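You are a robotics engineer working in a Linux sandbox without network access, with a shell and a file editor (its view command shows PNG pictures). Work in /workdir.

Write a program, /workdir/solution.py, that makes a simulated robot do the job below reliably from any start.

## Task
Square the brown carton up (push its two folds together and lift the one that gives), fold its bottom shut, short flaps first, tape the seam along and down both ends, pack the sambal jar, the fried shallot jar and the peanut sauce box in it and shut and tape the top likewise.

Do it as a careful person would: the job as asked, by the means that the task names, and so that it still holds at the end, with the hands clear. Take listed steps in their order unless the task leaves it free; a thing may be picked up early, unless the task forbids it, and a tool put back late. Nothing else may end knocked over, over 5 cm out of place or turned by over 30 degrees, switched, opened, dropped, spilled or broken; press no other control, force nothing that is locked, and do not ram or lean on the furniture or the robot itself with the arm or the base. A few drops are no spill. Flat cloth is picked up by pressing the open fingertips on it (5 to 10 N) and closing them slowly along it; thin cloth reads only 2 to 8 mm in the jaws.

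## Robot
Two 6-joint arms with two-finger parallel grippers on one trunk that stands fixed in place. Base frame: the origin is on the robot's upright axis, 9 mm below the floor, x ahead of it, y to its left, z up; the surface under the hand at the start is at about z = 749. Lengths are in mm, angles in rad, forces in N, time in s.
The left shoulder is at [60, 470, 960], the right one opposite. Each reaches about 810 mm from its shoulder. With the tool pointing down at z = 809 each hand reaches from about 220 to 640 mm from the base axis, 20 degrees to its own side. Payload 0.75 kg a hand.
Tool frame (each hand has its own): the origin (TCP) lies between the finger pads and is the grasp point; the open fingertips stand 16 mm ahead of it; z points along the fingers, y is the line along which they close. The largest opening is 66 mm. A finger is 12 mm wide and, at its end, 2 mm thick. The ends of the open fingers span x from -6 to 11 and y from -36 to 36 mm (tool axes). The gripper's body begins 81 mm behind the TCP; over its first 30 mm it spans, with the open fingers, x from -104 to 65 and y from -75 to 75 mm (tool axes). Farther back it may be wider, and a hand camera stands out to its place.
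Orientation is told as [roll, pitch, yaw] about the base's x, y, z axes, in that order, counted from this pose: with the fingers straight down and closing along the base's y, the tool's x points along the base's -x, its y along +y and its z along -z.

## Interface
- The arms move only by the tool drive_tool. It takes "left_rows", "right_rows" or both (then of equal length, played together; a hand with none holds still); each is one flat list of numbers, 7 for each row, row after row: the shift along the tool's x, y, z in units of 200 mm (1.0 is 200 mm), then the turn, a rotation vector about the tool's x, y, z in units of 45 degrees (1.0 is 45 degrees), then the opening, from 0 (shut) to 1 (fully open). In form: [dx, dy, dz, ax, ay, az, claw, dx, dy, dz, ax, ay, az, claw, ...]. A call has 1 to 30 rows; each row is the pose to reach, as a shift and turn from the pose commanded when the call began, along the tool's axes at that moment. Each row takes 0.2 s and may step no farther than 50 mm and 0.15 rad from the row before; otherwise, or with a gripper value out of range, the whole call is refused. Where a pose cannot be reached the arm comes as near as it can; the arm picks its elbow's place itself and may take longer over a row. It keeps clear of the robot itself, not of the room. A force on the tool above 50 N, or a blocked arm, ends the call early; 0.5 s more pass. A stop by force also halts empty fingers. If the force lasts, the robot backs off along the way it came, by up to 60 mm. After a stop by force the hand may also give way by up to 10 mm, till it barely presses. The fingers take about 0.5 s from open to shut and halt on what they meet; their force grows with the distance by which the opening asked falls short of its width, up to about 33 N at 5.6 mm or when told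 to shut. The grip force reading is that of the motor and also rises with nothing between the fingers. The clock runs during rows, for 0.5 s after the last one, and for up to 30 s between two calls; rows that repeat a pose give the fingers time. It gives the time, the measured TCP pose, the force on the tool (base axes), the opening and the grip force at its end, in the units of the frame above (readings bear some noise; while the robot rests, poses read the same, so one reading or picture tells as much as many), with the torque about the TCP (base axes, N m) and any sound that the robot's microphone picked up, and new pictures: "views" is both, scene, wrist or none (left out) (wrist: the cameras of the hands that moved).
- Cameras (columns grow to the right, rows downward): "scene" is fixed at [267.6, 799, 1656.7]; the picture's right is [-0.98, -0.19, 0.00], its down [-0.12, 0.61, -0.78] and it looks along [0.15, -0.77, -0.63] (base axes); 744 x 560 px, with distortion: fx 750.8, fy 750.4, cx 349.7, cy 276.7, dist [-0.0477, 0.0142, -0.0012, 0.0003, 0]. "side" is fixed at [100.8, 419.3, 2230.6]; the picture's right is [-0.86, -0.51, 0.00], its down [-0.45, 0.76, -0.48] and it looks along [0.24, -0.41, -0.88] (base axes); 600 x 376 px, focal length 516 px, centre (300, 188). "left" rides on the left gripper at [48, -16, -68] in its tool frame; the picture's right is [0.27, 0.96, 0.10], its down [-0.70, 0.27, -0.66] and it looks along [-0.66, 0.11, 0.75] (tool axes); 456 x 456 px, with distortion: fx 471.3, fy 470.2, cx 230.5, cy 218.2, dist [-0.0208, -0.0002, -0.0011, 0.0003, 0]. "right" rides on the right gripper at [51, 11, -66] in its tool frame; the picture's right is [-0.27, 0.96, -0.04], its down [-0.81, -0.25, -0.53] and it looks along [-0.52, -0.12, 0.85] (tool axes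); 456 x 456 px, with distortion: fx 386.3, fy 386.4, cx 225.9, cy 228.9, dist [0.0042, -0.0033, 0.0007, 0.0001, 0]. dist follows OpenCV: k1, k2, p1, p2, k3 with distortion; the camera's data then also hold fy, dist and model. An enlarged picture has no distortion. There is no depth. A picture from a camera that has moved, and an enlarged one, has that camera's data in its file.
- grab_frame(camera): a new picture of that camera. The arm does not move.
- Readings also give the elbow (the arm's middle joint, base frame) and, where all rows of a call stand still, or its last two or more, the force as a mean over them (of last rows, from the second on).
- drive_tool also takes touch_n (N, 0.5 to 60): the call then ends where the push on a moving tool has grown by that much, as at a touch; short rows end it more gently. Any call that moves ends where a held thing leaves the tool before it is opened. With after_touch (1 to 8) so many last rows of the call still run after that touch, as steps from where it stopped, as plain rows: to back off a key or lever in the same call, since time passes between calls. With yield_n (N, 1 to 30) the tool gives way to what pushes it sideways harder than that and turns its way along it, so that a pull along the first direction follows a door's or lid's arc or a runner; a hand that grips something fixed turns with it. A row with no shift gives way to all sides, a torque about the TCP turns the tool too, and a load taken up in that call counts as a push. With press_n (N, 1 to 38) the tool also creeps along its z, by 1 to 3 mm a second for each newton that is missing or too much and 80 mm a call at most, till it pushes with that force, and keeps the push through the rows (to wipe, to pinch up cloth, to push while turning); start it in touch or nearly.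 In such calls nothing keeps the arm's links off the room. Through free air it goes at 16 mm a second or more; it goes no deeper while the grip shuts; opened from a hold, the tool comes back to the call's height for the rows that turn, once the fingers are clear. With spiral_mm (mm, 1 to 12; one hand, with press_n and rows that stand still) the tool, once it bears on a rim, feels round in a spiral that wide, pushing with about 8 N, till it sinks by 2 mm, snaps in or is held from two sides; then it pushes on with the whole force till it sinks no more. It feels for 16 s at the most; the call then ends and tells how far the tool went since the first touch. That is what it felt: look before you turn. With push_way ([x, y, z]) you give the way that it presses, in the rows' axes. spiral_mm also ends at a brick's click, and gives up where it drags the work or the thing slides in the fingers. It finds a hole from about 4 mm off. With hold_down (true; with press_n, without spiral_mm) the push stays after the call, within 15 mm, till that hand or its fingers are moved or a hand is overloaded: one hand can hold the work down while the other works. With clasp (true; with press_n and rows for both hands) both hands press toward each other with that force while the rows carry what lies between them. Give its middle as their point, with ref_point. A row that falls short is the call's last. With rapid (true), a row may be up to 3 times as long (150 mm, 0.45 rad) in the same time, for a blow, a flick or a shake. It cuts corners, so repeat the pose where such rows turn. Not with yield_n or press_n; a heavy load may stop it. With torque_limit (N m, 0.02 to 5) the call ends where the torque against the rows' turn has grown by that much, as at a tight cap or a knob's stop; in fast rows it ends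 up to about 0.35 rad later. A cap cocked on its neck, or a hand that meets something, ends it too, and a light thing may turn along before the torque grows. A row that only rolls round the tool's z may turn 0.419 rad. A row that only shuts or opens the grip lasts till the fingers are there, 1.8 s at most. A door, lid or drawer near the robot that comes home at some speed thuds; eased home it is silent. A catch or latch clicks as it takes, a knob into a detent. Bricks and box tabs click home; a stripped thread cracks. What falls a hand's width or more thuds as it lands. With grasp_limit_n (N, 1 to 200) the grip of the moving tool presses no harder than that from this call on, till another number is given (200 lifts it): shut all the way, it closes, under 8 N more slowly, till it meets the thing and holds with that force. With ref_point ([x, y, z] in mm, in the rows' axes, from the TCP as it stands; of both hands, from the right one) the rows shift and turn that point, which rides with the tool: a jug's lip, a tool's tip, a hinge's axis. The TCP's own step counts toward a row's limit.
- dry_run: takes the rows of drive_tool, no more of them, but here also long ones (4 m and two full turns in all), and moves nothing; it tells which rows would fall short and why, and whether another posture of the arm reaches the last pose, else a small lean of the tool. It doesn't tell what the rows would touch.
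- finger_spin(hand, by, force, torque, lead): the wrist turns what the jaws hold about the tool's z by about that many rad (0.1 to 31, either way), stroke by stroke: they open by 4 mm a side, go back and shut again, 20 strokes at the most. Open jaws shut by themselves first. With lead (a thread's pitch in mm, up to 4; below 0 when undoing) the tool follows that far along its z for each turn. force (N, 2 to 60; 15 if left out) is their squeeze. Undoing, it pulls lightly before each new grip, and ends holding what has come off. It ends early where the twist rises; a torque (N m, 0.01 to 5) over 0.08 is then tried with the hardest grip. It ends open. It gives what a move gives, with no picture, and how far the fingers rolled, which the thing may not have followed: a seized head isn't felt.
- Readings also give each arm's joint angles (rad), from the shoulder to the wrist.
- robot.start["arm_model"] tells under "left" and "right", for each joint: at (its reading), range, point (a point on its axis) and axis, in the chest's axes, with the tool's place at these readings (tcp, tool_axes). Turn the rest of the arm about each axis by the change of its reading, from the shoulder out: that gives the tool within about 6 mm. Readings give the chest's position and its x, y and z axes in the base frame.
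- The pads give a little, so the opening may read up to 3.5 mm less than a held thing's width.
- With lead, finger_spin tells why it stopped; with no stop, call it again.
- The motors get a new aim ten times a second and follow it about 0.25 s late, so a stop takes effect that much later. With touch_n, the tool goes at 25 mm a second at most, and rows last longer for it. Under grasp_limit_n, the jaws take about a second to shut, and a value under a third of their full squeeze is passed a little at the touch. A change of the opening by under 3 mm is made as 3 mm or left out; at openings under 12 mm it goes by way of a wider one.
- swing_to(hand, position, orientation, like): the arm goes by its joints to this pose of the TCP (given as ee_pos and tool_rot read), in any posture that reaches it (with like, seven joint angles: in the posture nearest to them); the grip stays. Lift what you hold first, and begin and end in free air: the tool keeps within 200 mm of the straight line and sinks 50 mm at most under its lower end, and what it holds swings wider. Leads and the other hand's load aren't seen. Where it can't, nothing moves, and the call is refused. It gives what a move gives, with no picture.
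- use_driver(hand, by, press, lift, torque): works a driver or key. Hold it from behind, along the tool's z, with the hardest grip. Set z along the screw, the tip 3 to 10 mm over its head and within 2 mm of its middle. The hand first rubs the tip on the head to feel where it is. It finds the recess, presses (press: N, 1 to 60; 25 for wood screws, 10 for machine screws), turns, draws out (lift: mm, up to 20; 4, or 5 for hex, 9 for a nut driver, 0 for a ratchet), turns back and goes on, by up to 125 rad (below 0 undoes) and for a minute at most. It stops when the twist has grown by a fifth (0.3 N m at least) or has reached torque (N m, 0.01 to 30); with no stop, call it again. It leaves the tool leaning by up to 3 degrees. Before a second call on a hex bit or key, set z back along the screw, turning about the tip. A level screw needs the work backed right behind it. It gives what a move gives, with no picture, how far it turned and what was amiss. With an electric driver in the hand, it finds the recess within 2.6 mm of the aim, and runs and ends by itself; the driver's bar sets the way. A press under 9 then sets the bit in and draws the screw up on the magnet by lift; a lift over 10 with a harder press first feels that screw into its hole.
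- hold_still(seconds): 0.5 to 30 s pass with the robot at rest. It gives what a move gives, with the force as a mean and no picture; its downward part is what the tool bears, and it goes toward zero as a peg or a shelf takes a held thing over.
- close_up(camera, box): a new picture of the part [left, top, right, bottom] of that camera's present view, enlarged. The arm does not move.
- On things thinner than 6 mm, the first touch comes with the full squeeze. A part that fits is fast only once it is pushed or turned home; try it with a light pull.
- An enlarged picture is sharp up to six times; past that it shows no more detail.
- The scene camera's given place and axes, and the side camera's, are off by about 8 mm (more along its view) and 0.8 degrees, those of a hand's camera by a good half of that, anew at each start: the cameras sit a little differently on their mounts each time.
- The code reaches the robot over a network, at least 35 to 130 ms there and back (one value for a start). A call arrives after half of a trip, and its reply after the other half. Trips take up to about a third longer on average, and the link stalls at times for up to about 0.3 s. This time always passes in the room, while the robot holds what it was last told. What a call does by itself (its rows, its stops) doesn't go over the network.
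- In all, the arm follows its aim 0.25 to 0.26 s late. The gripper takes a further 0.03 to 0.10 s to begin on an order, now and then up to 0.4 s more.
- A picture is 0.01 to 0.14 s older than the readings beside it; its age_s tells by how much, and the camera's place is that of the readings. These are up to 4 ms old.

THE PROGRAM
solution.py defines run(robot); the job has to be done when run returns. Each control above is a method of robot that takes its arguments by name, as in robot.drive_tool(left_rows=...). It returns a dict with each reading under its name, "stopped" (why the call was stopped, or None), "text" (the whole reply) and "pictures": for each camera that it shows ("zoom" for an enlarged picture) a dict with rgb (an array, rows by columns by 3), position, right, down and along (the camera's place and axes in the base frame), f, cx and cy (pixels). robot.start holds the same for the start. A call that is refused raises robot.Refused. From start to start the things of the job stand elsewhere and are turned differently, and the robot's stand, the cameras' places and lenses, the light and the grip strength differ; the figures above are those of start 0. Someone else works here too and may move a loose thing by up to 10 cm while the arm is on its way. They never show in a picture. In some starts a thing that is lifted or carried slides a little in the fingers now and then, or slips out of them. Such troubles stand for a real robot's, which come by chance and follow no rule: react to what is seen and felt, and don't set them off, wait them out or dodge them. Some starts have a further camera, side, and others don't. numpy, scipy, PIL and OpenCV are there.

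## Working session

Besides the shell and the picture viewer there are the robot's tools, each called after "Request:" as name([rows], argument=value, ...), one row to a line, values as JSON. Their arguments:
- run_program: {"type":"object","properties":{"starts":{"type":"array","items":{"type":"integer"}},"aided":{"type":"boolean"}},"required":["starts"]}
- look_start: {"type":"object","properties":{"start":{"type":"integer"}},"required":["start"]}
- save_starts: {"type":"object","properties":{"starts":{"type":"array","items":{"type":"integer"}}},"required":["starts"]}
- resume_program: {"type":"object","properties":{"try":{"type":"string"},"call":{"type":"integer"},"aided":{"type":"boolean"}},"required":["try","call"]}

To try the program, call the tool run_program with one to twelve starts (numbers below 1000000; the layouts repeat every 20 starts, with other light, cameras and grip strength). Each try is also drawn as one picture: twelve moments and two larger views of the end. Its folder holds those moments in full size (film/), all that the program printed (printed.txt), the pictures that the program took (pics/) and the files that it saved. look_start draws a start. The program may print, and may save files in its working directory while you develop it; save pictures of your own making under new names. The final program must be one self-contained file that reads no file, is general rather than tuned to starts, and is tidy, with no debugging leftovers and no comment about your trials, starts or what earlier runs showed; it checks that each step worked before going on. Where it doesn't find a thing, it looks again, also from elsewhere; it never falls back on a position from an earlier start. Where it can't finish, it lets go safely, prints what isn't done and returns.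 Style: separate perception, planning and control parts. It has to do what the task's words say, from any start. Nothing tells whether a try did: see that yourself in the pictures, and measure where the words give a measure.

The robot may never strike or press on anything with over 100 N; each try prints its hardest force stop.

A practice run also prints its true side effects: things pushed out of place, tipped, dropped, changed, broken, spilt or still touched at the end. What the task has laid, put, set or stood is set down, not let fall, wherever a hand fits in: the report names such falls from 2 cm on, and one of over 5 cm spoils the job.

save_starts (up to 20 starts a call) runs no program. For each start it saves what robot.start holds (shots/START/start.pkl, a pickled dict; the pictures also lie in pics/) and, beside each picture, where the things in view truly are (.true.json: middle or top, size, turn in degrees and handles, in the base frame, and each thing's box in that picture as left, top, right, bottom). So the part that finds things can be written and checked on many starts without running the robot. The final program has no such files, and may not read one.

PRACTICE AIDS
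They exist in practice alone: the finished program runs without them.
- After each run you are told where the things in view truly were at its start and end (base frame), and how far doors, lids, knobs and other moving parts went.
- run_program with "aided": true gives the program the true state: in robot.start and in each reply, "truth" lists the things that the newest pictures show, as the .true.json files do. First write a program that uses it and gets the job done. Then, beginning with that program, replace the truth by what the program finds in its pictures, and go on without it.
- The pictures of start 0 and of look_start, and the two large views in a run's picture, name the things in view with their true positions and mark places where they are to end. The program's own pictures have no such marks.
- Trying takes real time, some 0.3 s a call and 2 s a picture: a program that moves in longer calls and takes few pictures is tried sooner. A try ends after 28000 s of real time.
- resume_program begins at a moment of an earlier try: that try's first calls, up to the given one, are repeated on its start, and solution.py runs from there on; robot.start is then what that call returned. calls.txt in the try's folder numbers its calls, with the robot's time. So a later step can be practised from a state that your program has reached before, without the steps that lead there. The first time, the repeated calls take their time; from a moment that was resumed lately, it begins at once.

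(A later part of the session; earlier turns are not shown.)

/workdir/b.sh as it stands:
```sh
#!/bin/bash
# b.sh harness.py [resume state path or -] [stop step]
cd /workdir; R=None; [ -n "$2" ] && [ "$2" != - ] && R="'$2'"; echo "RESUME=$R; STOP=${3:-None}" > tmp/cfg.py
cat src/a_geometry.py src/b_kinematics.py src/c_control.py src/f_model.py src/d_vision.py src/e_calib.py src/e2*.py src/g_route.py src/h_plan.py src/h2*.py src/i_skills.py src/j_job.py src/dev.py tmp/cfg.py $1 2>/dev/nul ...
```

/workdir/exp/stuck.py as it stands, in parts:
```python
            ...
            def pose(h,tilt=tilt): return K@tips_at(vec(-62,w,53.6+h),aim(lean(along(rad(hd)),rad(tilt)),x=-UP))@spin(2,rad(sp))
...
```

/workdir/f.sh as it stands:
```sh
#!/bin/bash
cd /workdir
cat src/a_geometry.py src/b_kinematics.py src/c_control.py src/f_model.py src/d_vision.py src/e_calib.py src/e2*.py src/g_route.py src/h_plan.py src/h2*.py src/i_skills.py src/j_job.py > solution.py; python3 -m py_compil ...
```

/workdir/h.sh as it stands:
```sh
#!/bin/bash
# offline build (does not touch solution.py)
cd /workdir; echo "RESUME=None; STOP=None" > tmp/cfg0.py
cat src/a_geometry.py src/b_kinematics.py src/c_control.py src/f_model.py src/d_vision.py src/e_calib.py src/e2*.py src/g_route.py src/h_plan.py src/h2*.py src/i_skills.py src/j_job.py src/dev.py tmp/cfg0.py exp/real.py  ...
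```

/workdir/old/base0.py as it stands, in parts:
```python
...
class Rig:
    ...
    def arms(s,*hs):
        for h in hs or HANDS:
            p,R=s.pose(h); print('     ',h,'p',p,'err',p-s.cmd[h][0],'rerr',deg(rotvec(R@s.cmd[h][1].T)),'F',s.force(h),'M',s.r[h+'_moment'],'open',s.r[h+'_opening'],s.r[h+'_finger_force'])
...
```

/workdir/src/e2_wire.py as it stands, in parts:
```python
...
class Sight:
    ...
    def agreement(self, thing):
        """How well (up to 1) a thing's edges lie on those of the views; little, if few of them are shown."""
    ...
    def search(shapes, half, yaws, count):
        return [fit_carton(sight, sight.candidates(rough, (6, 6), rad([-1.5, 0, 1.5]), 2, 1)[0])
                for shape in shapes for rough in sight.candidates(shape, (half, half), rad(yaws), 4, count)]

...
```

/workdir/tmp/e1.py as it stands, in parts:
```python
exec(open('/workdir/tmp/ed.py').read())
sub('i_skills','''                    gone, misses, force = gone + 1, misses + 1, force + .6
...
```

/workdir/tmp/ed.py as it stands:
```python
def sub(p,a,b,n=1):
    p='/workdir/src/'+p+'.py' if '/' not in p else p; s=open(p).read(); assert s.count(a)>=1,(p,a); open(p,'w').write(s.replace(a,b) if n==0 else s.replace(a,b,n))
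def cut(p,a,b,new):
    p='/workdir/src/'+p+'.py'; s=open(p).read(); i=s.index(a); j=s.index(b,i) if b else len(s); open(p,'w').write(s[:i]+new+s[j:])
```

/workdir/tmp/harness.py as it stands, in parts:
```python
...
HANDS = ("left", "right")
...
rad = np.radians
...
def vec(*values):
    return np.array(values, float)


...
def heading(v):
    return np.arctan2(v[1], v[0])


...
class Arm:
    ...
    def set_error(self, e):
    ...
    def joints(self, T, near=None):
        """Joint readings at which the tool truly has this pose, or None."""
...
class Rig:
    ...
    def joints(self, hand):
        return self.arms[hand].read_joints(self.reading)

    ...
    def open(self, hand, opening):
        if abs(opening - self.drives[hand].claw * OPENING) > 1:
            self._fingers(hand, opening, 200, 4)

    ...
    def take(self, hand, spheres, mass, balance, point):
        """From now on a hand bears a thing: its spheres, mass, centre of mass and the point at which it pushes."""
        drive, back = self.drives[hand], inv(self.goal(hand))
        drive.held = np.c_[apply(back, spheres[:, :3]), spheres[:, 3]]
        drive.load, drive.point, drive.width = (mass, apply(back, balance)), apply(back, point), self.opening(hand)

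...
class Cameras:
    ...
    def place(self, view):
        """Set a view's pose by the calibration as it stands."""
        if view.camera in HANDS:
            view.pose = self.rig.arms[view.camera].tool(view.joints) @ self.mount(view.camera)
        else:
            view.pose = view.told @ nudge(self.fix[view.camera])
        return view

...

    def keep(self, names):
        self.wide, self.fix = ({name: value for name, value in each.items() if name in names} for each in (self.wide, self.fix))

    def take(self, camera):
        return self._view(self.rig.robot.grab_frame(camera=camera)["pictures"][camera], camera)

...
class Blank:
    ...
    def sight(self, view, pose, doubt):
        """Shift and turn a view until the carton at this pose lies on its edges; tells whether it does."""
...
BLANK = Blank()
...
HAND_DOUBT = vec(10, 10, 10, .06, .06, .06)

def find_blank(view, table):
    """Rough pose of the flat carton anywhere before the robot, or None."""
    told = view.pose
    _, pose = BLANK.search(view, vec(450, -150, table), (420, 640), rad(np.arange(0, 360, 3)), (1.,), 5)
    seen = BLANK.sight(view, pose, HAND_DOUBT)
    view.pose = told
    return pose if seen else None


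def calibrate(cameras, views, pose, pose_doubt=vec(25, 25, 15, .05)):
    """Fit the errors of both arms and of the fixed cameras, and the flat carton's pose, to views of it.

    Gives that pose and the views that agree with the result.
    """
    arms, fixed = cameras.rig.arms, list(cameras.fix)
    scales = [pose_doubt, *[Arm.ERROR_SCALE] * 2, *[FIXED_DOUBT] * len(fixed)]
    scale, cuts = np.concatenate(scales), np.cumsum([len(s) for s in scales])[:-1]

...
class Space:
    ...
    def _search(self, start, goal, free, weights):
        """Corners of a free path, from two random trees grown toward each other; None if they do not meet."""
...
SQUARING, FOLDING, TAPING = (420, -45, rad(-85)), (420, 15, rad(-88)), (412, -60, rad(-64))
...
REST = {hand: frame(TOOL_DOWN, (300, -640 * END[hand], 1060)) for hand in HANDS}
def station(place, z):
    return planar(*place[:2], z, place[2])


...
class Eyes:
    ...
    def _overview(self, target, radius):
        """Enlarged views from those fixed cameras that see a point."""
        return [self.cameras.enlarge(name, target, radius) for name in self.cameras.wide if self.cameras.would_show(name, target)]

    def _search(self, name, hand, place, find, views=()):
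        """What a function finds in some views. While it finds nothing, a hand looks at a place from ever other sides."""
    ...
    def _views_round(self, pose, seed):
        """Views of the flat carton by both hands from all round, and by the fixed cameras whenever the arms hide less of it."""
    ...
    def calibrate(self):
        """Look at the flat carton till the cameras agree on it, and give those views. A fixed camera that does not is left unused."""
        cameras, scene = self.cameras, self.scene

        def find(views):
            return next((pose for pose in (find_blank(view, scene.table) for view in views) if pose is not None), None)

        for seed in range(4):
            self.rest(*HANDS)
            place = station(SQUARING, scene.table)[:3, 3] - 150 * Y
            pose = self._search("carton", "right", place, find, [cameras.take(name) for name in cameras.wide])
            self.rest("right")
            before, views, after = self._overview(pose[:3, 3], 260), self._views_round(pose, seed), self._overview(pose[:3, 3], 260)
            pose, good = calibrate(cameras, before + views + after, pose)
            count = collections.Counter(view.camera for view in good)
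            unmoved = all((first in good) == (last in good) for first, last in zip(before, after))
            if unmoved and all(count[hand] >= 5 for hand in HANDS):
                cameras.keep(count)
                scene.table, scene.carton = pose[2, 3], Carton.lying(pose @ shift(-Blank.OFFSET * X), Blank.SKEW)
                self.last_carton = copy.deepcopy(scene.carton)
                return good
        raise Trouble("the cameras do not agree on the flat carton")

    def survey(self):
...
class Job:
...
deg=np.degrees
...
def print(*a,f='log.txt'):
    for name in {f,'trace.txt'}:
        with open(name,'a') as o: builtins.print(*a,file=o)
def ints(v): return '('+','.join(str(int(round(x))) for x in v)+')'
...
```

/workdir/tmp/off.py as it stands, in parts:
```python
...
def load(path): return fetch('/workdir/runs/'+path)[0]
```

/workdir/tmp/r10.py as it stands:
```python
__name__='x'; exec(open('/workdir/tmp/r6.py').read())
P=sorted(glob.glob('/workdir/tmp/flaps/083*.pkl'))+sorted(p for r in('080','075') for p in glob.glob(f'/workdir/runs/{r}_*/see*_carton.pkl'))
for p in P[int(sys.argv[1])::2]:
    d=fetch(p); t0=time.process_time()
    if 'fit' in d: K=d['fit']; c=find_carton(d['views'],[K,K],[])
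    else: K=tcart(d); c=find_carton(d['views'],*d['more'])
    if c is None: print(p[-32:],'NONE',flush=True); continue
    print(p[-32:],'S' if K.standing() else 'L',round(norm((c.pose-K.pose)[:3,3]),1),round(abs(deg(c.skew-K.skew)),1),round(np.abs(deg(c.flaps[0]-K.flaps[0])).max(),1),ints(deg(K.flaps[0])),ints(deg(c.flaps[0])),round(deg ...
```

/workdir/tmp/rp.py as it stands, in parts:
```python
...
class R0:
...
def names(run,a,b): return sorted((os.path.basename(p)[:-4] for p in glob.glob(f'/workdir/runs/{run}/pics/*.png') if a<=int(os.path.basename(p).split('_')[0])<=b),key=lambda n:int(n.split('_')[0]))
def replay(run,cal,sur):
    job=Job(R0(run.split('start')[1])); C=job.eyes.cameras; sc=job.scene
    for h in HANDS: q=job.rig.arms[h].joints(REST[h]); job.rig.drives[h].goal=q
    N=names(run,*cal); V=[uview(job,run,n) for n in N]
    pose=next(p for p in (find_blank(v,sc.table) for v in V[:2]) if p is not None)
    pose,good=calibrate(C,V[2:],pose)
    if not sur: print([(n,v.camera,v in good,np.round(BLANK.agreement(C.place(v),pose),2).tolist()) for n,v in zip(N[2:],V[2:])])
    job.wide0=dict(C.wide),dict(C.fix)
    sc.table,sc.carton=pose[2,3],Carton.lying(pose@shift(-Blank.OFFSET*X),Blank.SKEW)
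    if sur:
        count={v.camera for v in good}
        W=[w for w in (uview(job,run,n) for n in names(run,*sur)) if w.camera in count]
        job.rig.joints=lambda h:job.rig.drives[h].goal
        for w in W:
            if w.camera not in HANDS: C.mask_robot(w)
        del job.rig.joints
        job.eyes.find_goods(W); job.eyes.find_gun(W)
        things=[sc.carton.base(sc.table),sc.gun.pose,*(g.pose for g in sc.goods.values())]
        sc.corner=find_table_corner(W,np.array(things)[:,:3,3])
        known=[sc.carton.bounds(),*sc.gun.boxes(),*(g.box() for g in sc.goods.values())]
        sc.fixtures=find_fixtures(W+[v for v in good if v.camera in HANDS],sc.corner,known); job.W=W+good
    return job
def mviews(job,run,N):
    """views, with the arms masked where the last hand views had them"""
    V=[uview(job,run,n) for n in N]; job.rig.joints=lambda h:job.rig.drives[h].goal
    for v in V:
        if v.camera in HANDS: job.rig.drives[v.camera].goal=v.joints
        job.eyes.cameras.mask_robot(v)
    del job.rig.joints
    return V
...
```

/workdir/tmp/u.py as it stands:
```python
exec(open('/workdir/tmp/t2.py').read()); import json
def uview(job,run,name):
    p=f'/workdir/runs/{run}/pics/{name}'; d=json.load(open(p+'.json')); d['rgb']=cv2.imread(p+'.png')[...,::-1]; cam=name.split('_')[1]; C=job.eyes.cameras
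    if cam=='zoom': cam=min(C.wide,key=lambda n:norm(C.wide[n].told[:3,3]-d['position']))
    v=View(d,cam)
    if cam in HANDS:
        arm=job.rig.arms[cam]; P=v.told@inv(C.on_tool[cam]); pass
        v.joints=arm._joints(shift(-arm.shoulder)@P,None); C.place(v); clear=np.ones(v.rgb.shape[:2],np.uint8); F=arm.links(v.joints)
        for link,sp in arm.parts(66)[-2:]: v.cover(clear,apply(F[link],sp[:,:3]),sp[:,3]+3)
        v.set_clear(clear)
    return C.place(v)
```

View /workdir/tmp/v.png

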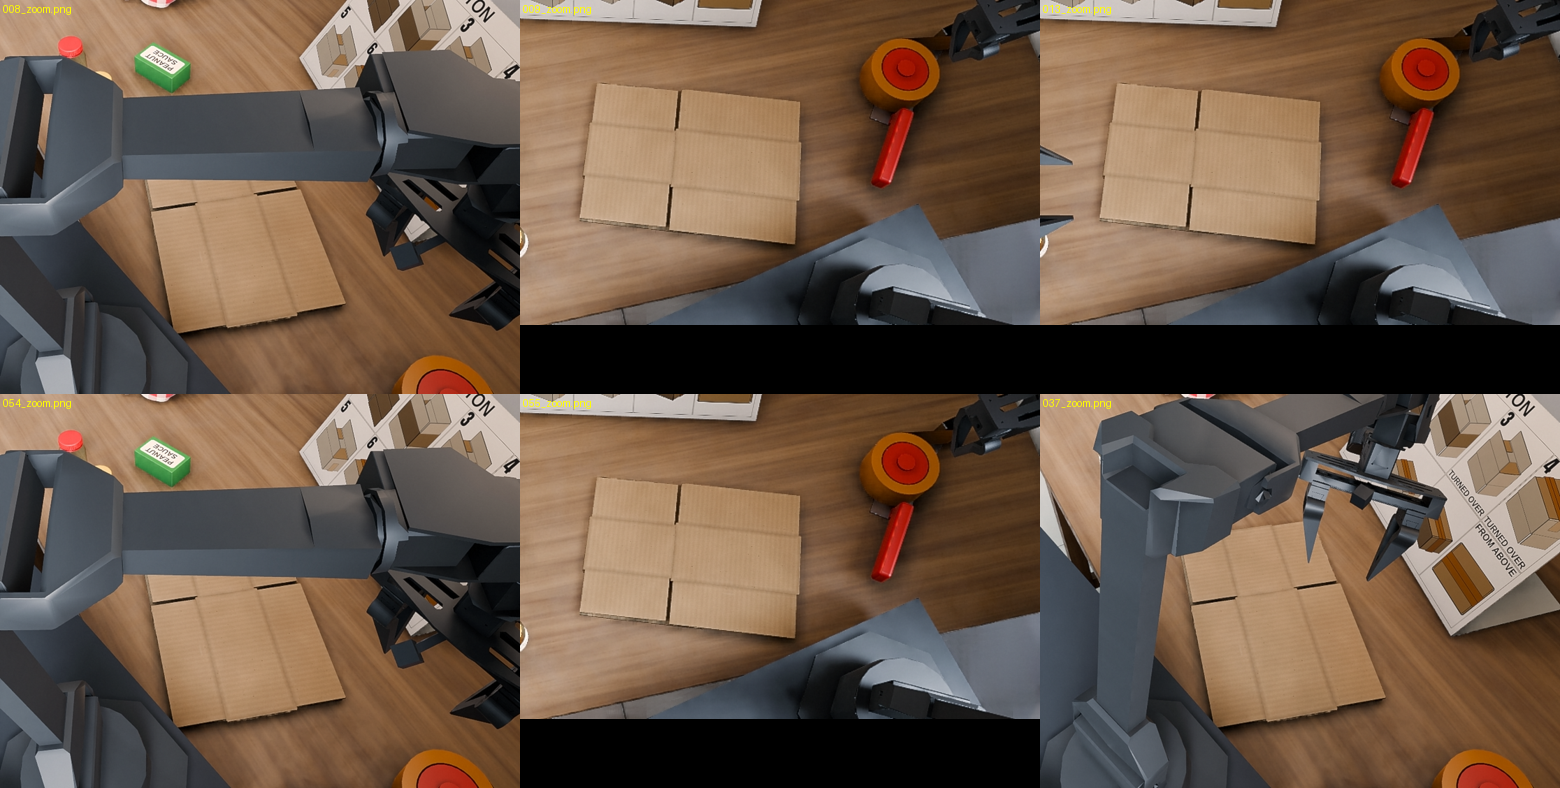

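```bash
cd /workdir && cat > tmp/r11.py <<'E'
exec(open('/workdir/tmp/rp.py').read())
run='083_start126'
job=Job(R0(126)); C=job.eyes.cameras; sc=job.scene
def rest():
    for h in HANDS: job.rig.drives[h].goal=job.rig.arms[h].joints(REST[h])
for cal in ((6,55),(59,107)):
    N=names(run,*cal); rest(); W=mviews(job,run,N[:4]); M=mviews(job,run,[n for n in N[4:-2] if 'zoom' not in n]); rest(); A=mviews(job,run,N[-2:])
    poses=[find_blank(v,sc.table) for v in W[:2]]; print([p is not None and (ints(p[:3,3]),round(deg(heading(p[:,0])))) for p in poses])
    V=W[2:]+M+A; pose,good=calibrate(C,V,next(p for p in poses if p is not None)); print(ints(pose[:3,3]),deg(heading(pose[:,0])),' '.join(v.camera[:2]+'%.2f'%BLANK.agreement(C.place(v),pose)[1] for v in V))
E
python3 tmp/r11.py; wc -l tmp/flaps/reg?; cat tmp/flaps/reg? | awk '$2=="NONE" || $3>4 || $4>2 || $5>4' | cut -c1-120
```

```text
[('(322,-490,741)', 60), ('(382,-358,741)', -120)]
(320,-482,733) 59.78606938408011 sc0.64 si0.09 le0.22 le0.07 le0.11 le0.07 le0.23 le0.27 le0.59 ri0.66 ri0.74 ri0.31 ri0.24 ri0.28 ri0.60 ri0.59 sc0.65 si0.08
[('(314,-490,741)', 60), ('(382,-358,741)', -120)]
(319,-482,733) 59.865522110977615 sc0.63 si0.09 le0.11 le0.10 le0.07 le0.24 le0.60 le0.29 le0.55 le0.53 ri0.26 ri0.43 ri0.64 ri0.64 ri0.00 ri0.70 ri0.62 ri0.67 sc0.63 si0.08
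  57 tmp/flaps/reg0
  58 tmp/flaps/reg1
 115 total
s/075_start102/see131_carton.pkl L 4.1 0.1 0.0 (0,0,0,0) (0,0,0,0) 88 3
s/075_start102/see364_carton.pkl NONE
s/075_start102/see379_carton.pkl NONE
s/075_start102/see391_carton.pkl NONE
s/075_start108/see799_carton.pkl S 1.3 0.1 10.3 (90,90,90,90) (89,80,90,91) 0 7
s/075_start108/see933_carton.pkl S 1.4 0.2 10.3 (90,90,90,90) (89,80,91,91) 0 7
s/075_start102/see358_carton.pkl NONE
s/075_start102/see370_carton.pkl NONE
s/075_start102/see385_carton.pkl NONE
s/075_start108/see737_carton.pkl S 1.8 0.1 10.0 (90,90,90,90) (88,80,89,92) 0 7
s/075_start108/see864_carton.pkl S 1.3 0.1 10.3 (90,90,90,90) (87,80,85,92) 0 7
```

```bash
cd /workdir && python3 - <<'E'
exec(open('tmp/ed.py').read())
cut('e_calib','def find_blank','def calibrate','''def find_blank(views, table):
    """Rough pose of the flat carton anywhere before the robot, by the view that agrees best with its outline; or None."""
    best, most = None, 0
    for view in map(copy.copy, views):
        _, pose = BLANK.search(view, vec(450, -150, table), (420, 640), rad(np.arange(0, 360, 3)), (1.,), 5)
        if BLANK.sight(view, pose, HAND_DOUBT):
            hits, share = BLANK.agreement(view, pose)
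            if hits * share ** 3 > most:
                best, most = pose, hits * share ** 3
    return best


''')
sub('d_vision','''    def keep(self, names):''','''    def uncalibrate(self):
        self.fix = {name: np.zeros(6) for name in self.wide}
        for arm in self.rig.arms.values():
            arm.set_error(0 * arm.error)

    def keep(self, names):''')
cut('h2_eyes','''        cameras, scene = self.cameras, self.scene

        def find(views):
            return next(''','''            pose, good = calibrate(''','''        cameras, scene = self.cameras, self.scene
        place, find = station(SQUARING, scene.table)[:3, 3] - 150 * Y, functools.partial(find_blank, table=scene.table)
        for seed in range(4):
            self.rest(*HANDS)
            pose = self._search("carton", "right", place, find, [] if seed % 2 else [cameras.take(name) for name in cameras.wide])
            place = pose[:3, 3]
            self.rest("right")
            before, views, after = self._overview(place, 260), self._views_round(pose, seed), self._overview(place, 260)
''')
sub('h2_eyes','''                return good
        raise''','''                return good
            cameras.uncalibrate()
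        raise''')
sub('/workdir/tmp/rp.py',"pose=next(p for p in (find_blank(v,sc.table) for v in V[:2]) if p is not None)","pose=find_blank(V[:2],sc.table)")
E
./h.sh; cat > tmp/r12.py <<'E'
exec(open('/workdir/tmp/rp.py').read())
for p in sorted(glob.glob('/workdir/runs/08[03]_*')+glob.glob('/workdir/runs/074_*')):
    run=os.path.basename(p); n=int(run.split('start')[1]); r=R0(n%20)
    for c in ('scene','side'): d=json.load(open(f'{p}/pics/000_{c}.json')); d['rgb']=cv2.imread(f'{p}/pics/000_{c}.png'); r.start['pictures'][c]=d
    job=Job(r); sc=job.scene
    for h in HANDS: job.rig.drives[h].goal=job.rig.arms[h].joints(REST[h])
    W=mviews(job,run,names(run,1,12)[:2]); T=[t for t in json.load(open(f'/workdir/shots/{n%20}/pics/000_side.true.json'))['things'] if t['name']=='brown carton'][0]
    f=lambda q:q is not None and (ints(q[:2,3]),round(deg(heading(q[:,0]))))
    print(n,T['yaw'],f(find_blank(W,sc.table)),f(find_blank(W[:1],sc.table)),flush=True)
E
timeout 500 python3 tmp/r12.py | tr -d "'" | paste - - | cut -c1-200;  wc -l tmp/flaps/reg?; cat tmp/flaps/reg? | awk '$2=="NONE" || $3>4 || $4>2 || $5>4' | grep -v "075_start10[28]" | cut -c1-120
```

```text
100 -113.0 ((438,-298), -114) False	101 -104.0 ((418,-234), -102) False
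102 -85.0 ((358,-246), -87) ((350,-242), -84)	103 -61.0 ((410,-50), -60) ((410,-50), -60)
104 -86.0 ((446,-298), -87) ((442,-274), -87)	105 -95.0 ((374,-270), -96) ((394,-262), -96)
106 -120.0 ((382,-358), -120) ((370,-346), -120)	107 -97.0 ((494,-334), -96) ((494,-334), -96)
108 -87.0 ((394,-386), -87) ((382,-370), -87)	
   83 tmp/flaps/reg0
   82 tmp/flaps/reg1
  165 total
s/075_start117/see151_carton.pkl L 2.8 3.0 0.0 (0,0,0,0) (0,0,0,0) 88 4Traceback (most recent call last):
  File "/workdir/tmp/r12.py", line 7, in <module>
    W=mviews(job,run,names(run,1,12)[:2]); T=[t for t in json.load(open(f'/workdir/shots/{n%20}/pics/000_side.true.json'))['things'] if t['name']=='brown carton'][0]
                                             ~~~~~~~~~~~~~~~~~~~~~~~~~~~~~~~~~~~~~~~~~~~~~~~~~~~~~~~~~~~~~~~~~~~~~~~~~~~~~~~~~~~~~~~~~~~~~~~~~~~~~~~~~~~~~~~~~~~~~^^^
IndexError: list index out of range
```

```bash
cd /workdir
sed -i "s/ if t\['name'\]=='brown carton'\]\[0\]/ if t['name']=='brown carton']/; s/T\['yaw'\]/T and T[0]['yaw']/; s#glob.glob('/workdir/runs/08\[03\]_\*')+glob.glob('/workdir/runs/074_\*')#glob.glob('/workdir/runs/083_*')+glob.glob('/workdir/runs/075_start11*')#" tmp/r12.py; timeout 500 python3 tmp/r12.py 2>&1 | tr -d "'" | paste - - | cut -c1-200;  wc -l tmp/flaps/reg?; pgrep -f r10.py | wc -l; cat tmp/flaps/reg? | awk '$2=="NONE" || $3>4 || $4>2 || $5>4' | grep -v "075_start10[28]" | cut -c1-120
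```

```text
110 -82.0 ((438,-254), -81) ((438,-254), -81)	112 [] ((322,-418), -96) ((330,-406), -96)
113 -114.0 ((418,-206), -114) ((418,-206), -114)	114 3.0 ((450,-146), 3) ((470,-154), 3)
117 -95.0 ((366,-254), -96) False	120 -113.0 ((442,-282), -111) ((438,-290), -114)
121 -104.0 ((406,-230), -102) False	122 -85.0 ((354,-250), -87) ((354,-250), -87)
123 -61.0 ((418,-42), -60) ((398,-34), -60)	124 -86.0 ((438,-310), -87) ((438,-310), -87)
125 -95.0 ((362,-262), -96) ((362,-262), -96)	126 -120.0 ((382,-358), -120) ((322,-490), 60)
127 -97.0 ((490,-294), -96) ((490,-294), -96)	128 -87.0 ((382,-382), -87) ((382,-382), -87)
129 [] ((442,-330), -108) ((418,-326), -108)	130 -82.0 ((466,-250), -84) ((466,-250), -84)
131 -68.0 ((434,-98), -69) ((434,-98), -69)	
  153 tmp/flaps/reg0
  150 tmp/flaps/reg1
  303 total
2
s/080_start106/see399_carton.pkl S 1.5 0.0 13.7 (90,90,90,90) (76,91,85,91) 0 7
s/080_start106/see530_carton.pkl S 1.6 0.1 10.3 (90,90,90,90) (82,80,83,91) 0 7
s/080_start106/see640_carton.pkl S 1.5 0.3 7.3 (90,90,90,90) (83,86,85,92) 0 8
s/080_start110/see235_carton.pkl L 2.0 0.4 4.3 (0,0,0,0) (0,0,0,-4) -2 3
s/075_start117/see151_carton.pkl L 2.8 3.0 0.0 (0,0,0,0) (0,0,0,0) 88 4
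s/080_start102/see138_carton.pkl L 4.6 0.1 0.0 (0,0,0,0) (0,0,0,0) 88 3
s/080_start106/see357_carton.pkl S 1.7 0.1 10.3 (90,90,90,90) (81,80,89,92) 0 7
s/080_start106/see483_carton.pkl S 1.8 0.2 10.3 (90,90,90,90) (83,80,84,91) 0 8
s/080_start106/see583_carton.pkl S 1.5 0.0 10.3 (90,90,90,90) (83,80,88,92) 0 8
```

```bash
cd /workdir && while pgrep -f r10.py >/dev/null; do sleep 5; done; cat tmp/flaps/reg? | wc -l; cat tmp/flaps/reg? | awk '$2=="NONE" || $3>4 || $4>2 || $5>4' | grep -v "075_start10[28]\|080_start106" | cut -c1-120; grep -c . tmp/states.txt; grep -n "class Tap" -A12 src/dev.py | cut -c1-200
```

```text
363
s/080_start110/see235_carton.pkl L 2.0 0.4 4.3 (0,0,0,0) (0,0,0,-4) -2 3
s/075_start117/see151_carton.pkl L 2.8 3.0 0.0 (0,0,0,0) (0,0,0,0) 88 4
s/080_start102/see138_carton.pkl L 4.6 0.1 0.0 (0,0,0,0) (0,0,0,0) 88 3
s/080_start115/see133_carton.pkl L 4.3 0.1 0.0 (0,0,0,0) (0,0,0,0) 88 19
1
10:class Tap:
11-    """wraps the robot: counts calls, keeps the truth"""
12-    def __init__(s,robot,n=0):
13-        s._r=robot; s.n=n; s.truth={}; s.start=robot.start; s.Refused=robot.Refused; s.rig=None; s.K=None; s._note(robot.start)
14-    def _note(s,r):
15-        for t in r.get('truth',[]): s.truth[t['name']]=dict(t,n=s.n)
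16-        s.K=true_carton(s) or s.K
17-        odd=[l for l in r['text'].split('\n') if not l.startswith(('left_','right_','chest','time','stops so far','taken')) and 'joints allow' not in l and 'times; it has' not in l and l not in('he
18-        if odd: print('  !!',s.n,odd)
19-    def __getattr__(s,name):
20-        f=getattr(s._r,name)
21-        def call(**kw):
22-            s.n+=1; r=f(**kw); s._note(r)
```

```bash
cd /workdir && ./h.sh && cat tmp/states.txt | tr ' ' '\n' | grep . | RETRY=1 OMP_NUM_THREADS=1 xargs -P 2 -n 5 python3 tmp/why.py 2 2>&1 | cut -c1-45 | paste - - -
```

```text
062_start25/state61.pkl ok [('samb', '(404,-5	070_start6/state59.pkl ok [('pean', '(408,15)	070_start27/state61.pkl ok [('pean', '(408,15
062_start28/state62.pkl ok [('samb', '(404,-5	062_start29/state57.pkl ok [('samb', '(404,-6	070_start20/state60.pkl ok [('pean', '(408,15
056_start1/state58.pkl ok [('samb', '(404,-53	056_start2/state60.pkl ok [('samb', '(404,-53	067_start43/state60.pkl ok [('samb', '(404,-5
070_start4/state59.pkl ok [('pean', '(408,15)	067_start10/state62.pkl ok [('samb', '(404,-5	070_start31/state59.pkl ok [('pean', '(408,15
070_start32/state61.pkl ok [('pean', '(408,0)	070_start13/state59.pkl ok [('pean', '(408,15	062_start34/state60.pkl ok [('samb', '(404,-5
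067_start15/state59.pkl ok [('samb', '(404,-5	067_start56/state60.pkl ok [('samb', '(404,-5	070_start17/state61.pkl ok [('pean', '(408,15
070_start18/state60.pkl ok [('pean', '(408,15	070_start19/state61.pkl ok [('pean', '(408,15	
```

```bash
cd /workdir && rm -rf old/src_ctx16a && cp -r src old/src_ctx16a && cat exp/real.py > exp/noside.py && cat >> exp/noside.py <<'E'
_run=run
def run(robot):
    robot.start['pictures'].pop('side',None); _run(robot)
E
./b.sh exp/noside.py - && tail -4 solution.py
```

```text
        print(f'{n0}-{tap.n} {act.__name__} {time.time()-t0:.0f}s',cstate(tap) if 1<i<11 else '',things(tap) if i in(8,) else '',f"rips {S.count('rip')} snaps {S.count('snap')}" if 'tape its' in name else '')
_run=run
def run(robot):
    robot.start['pictures'].pop('side',None); _run(robot)
```

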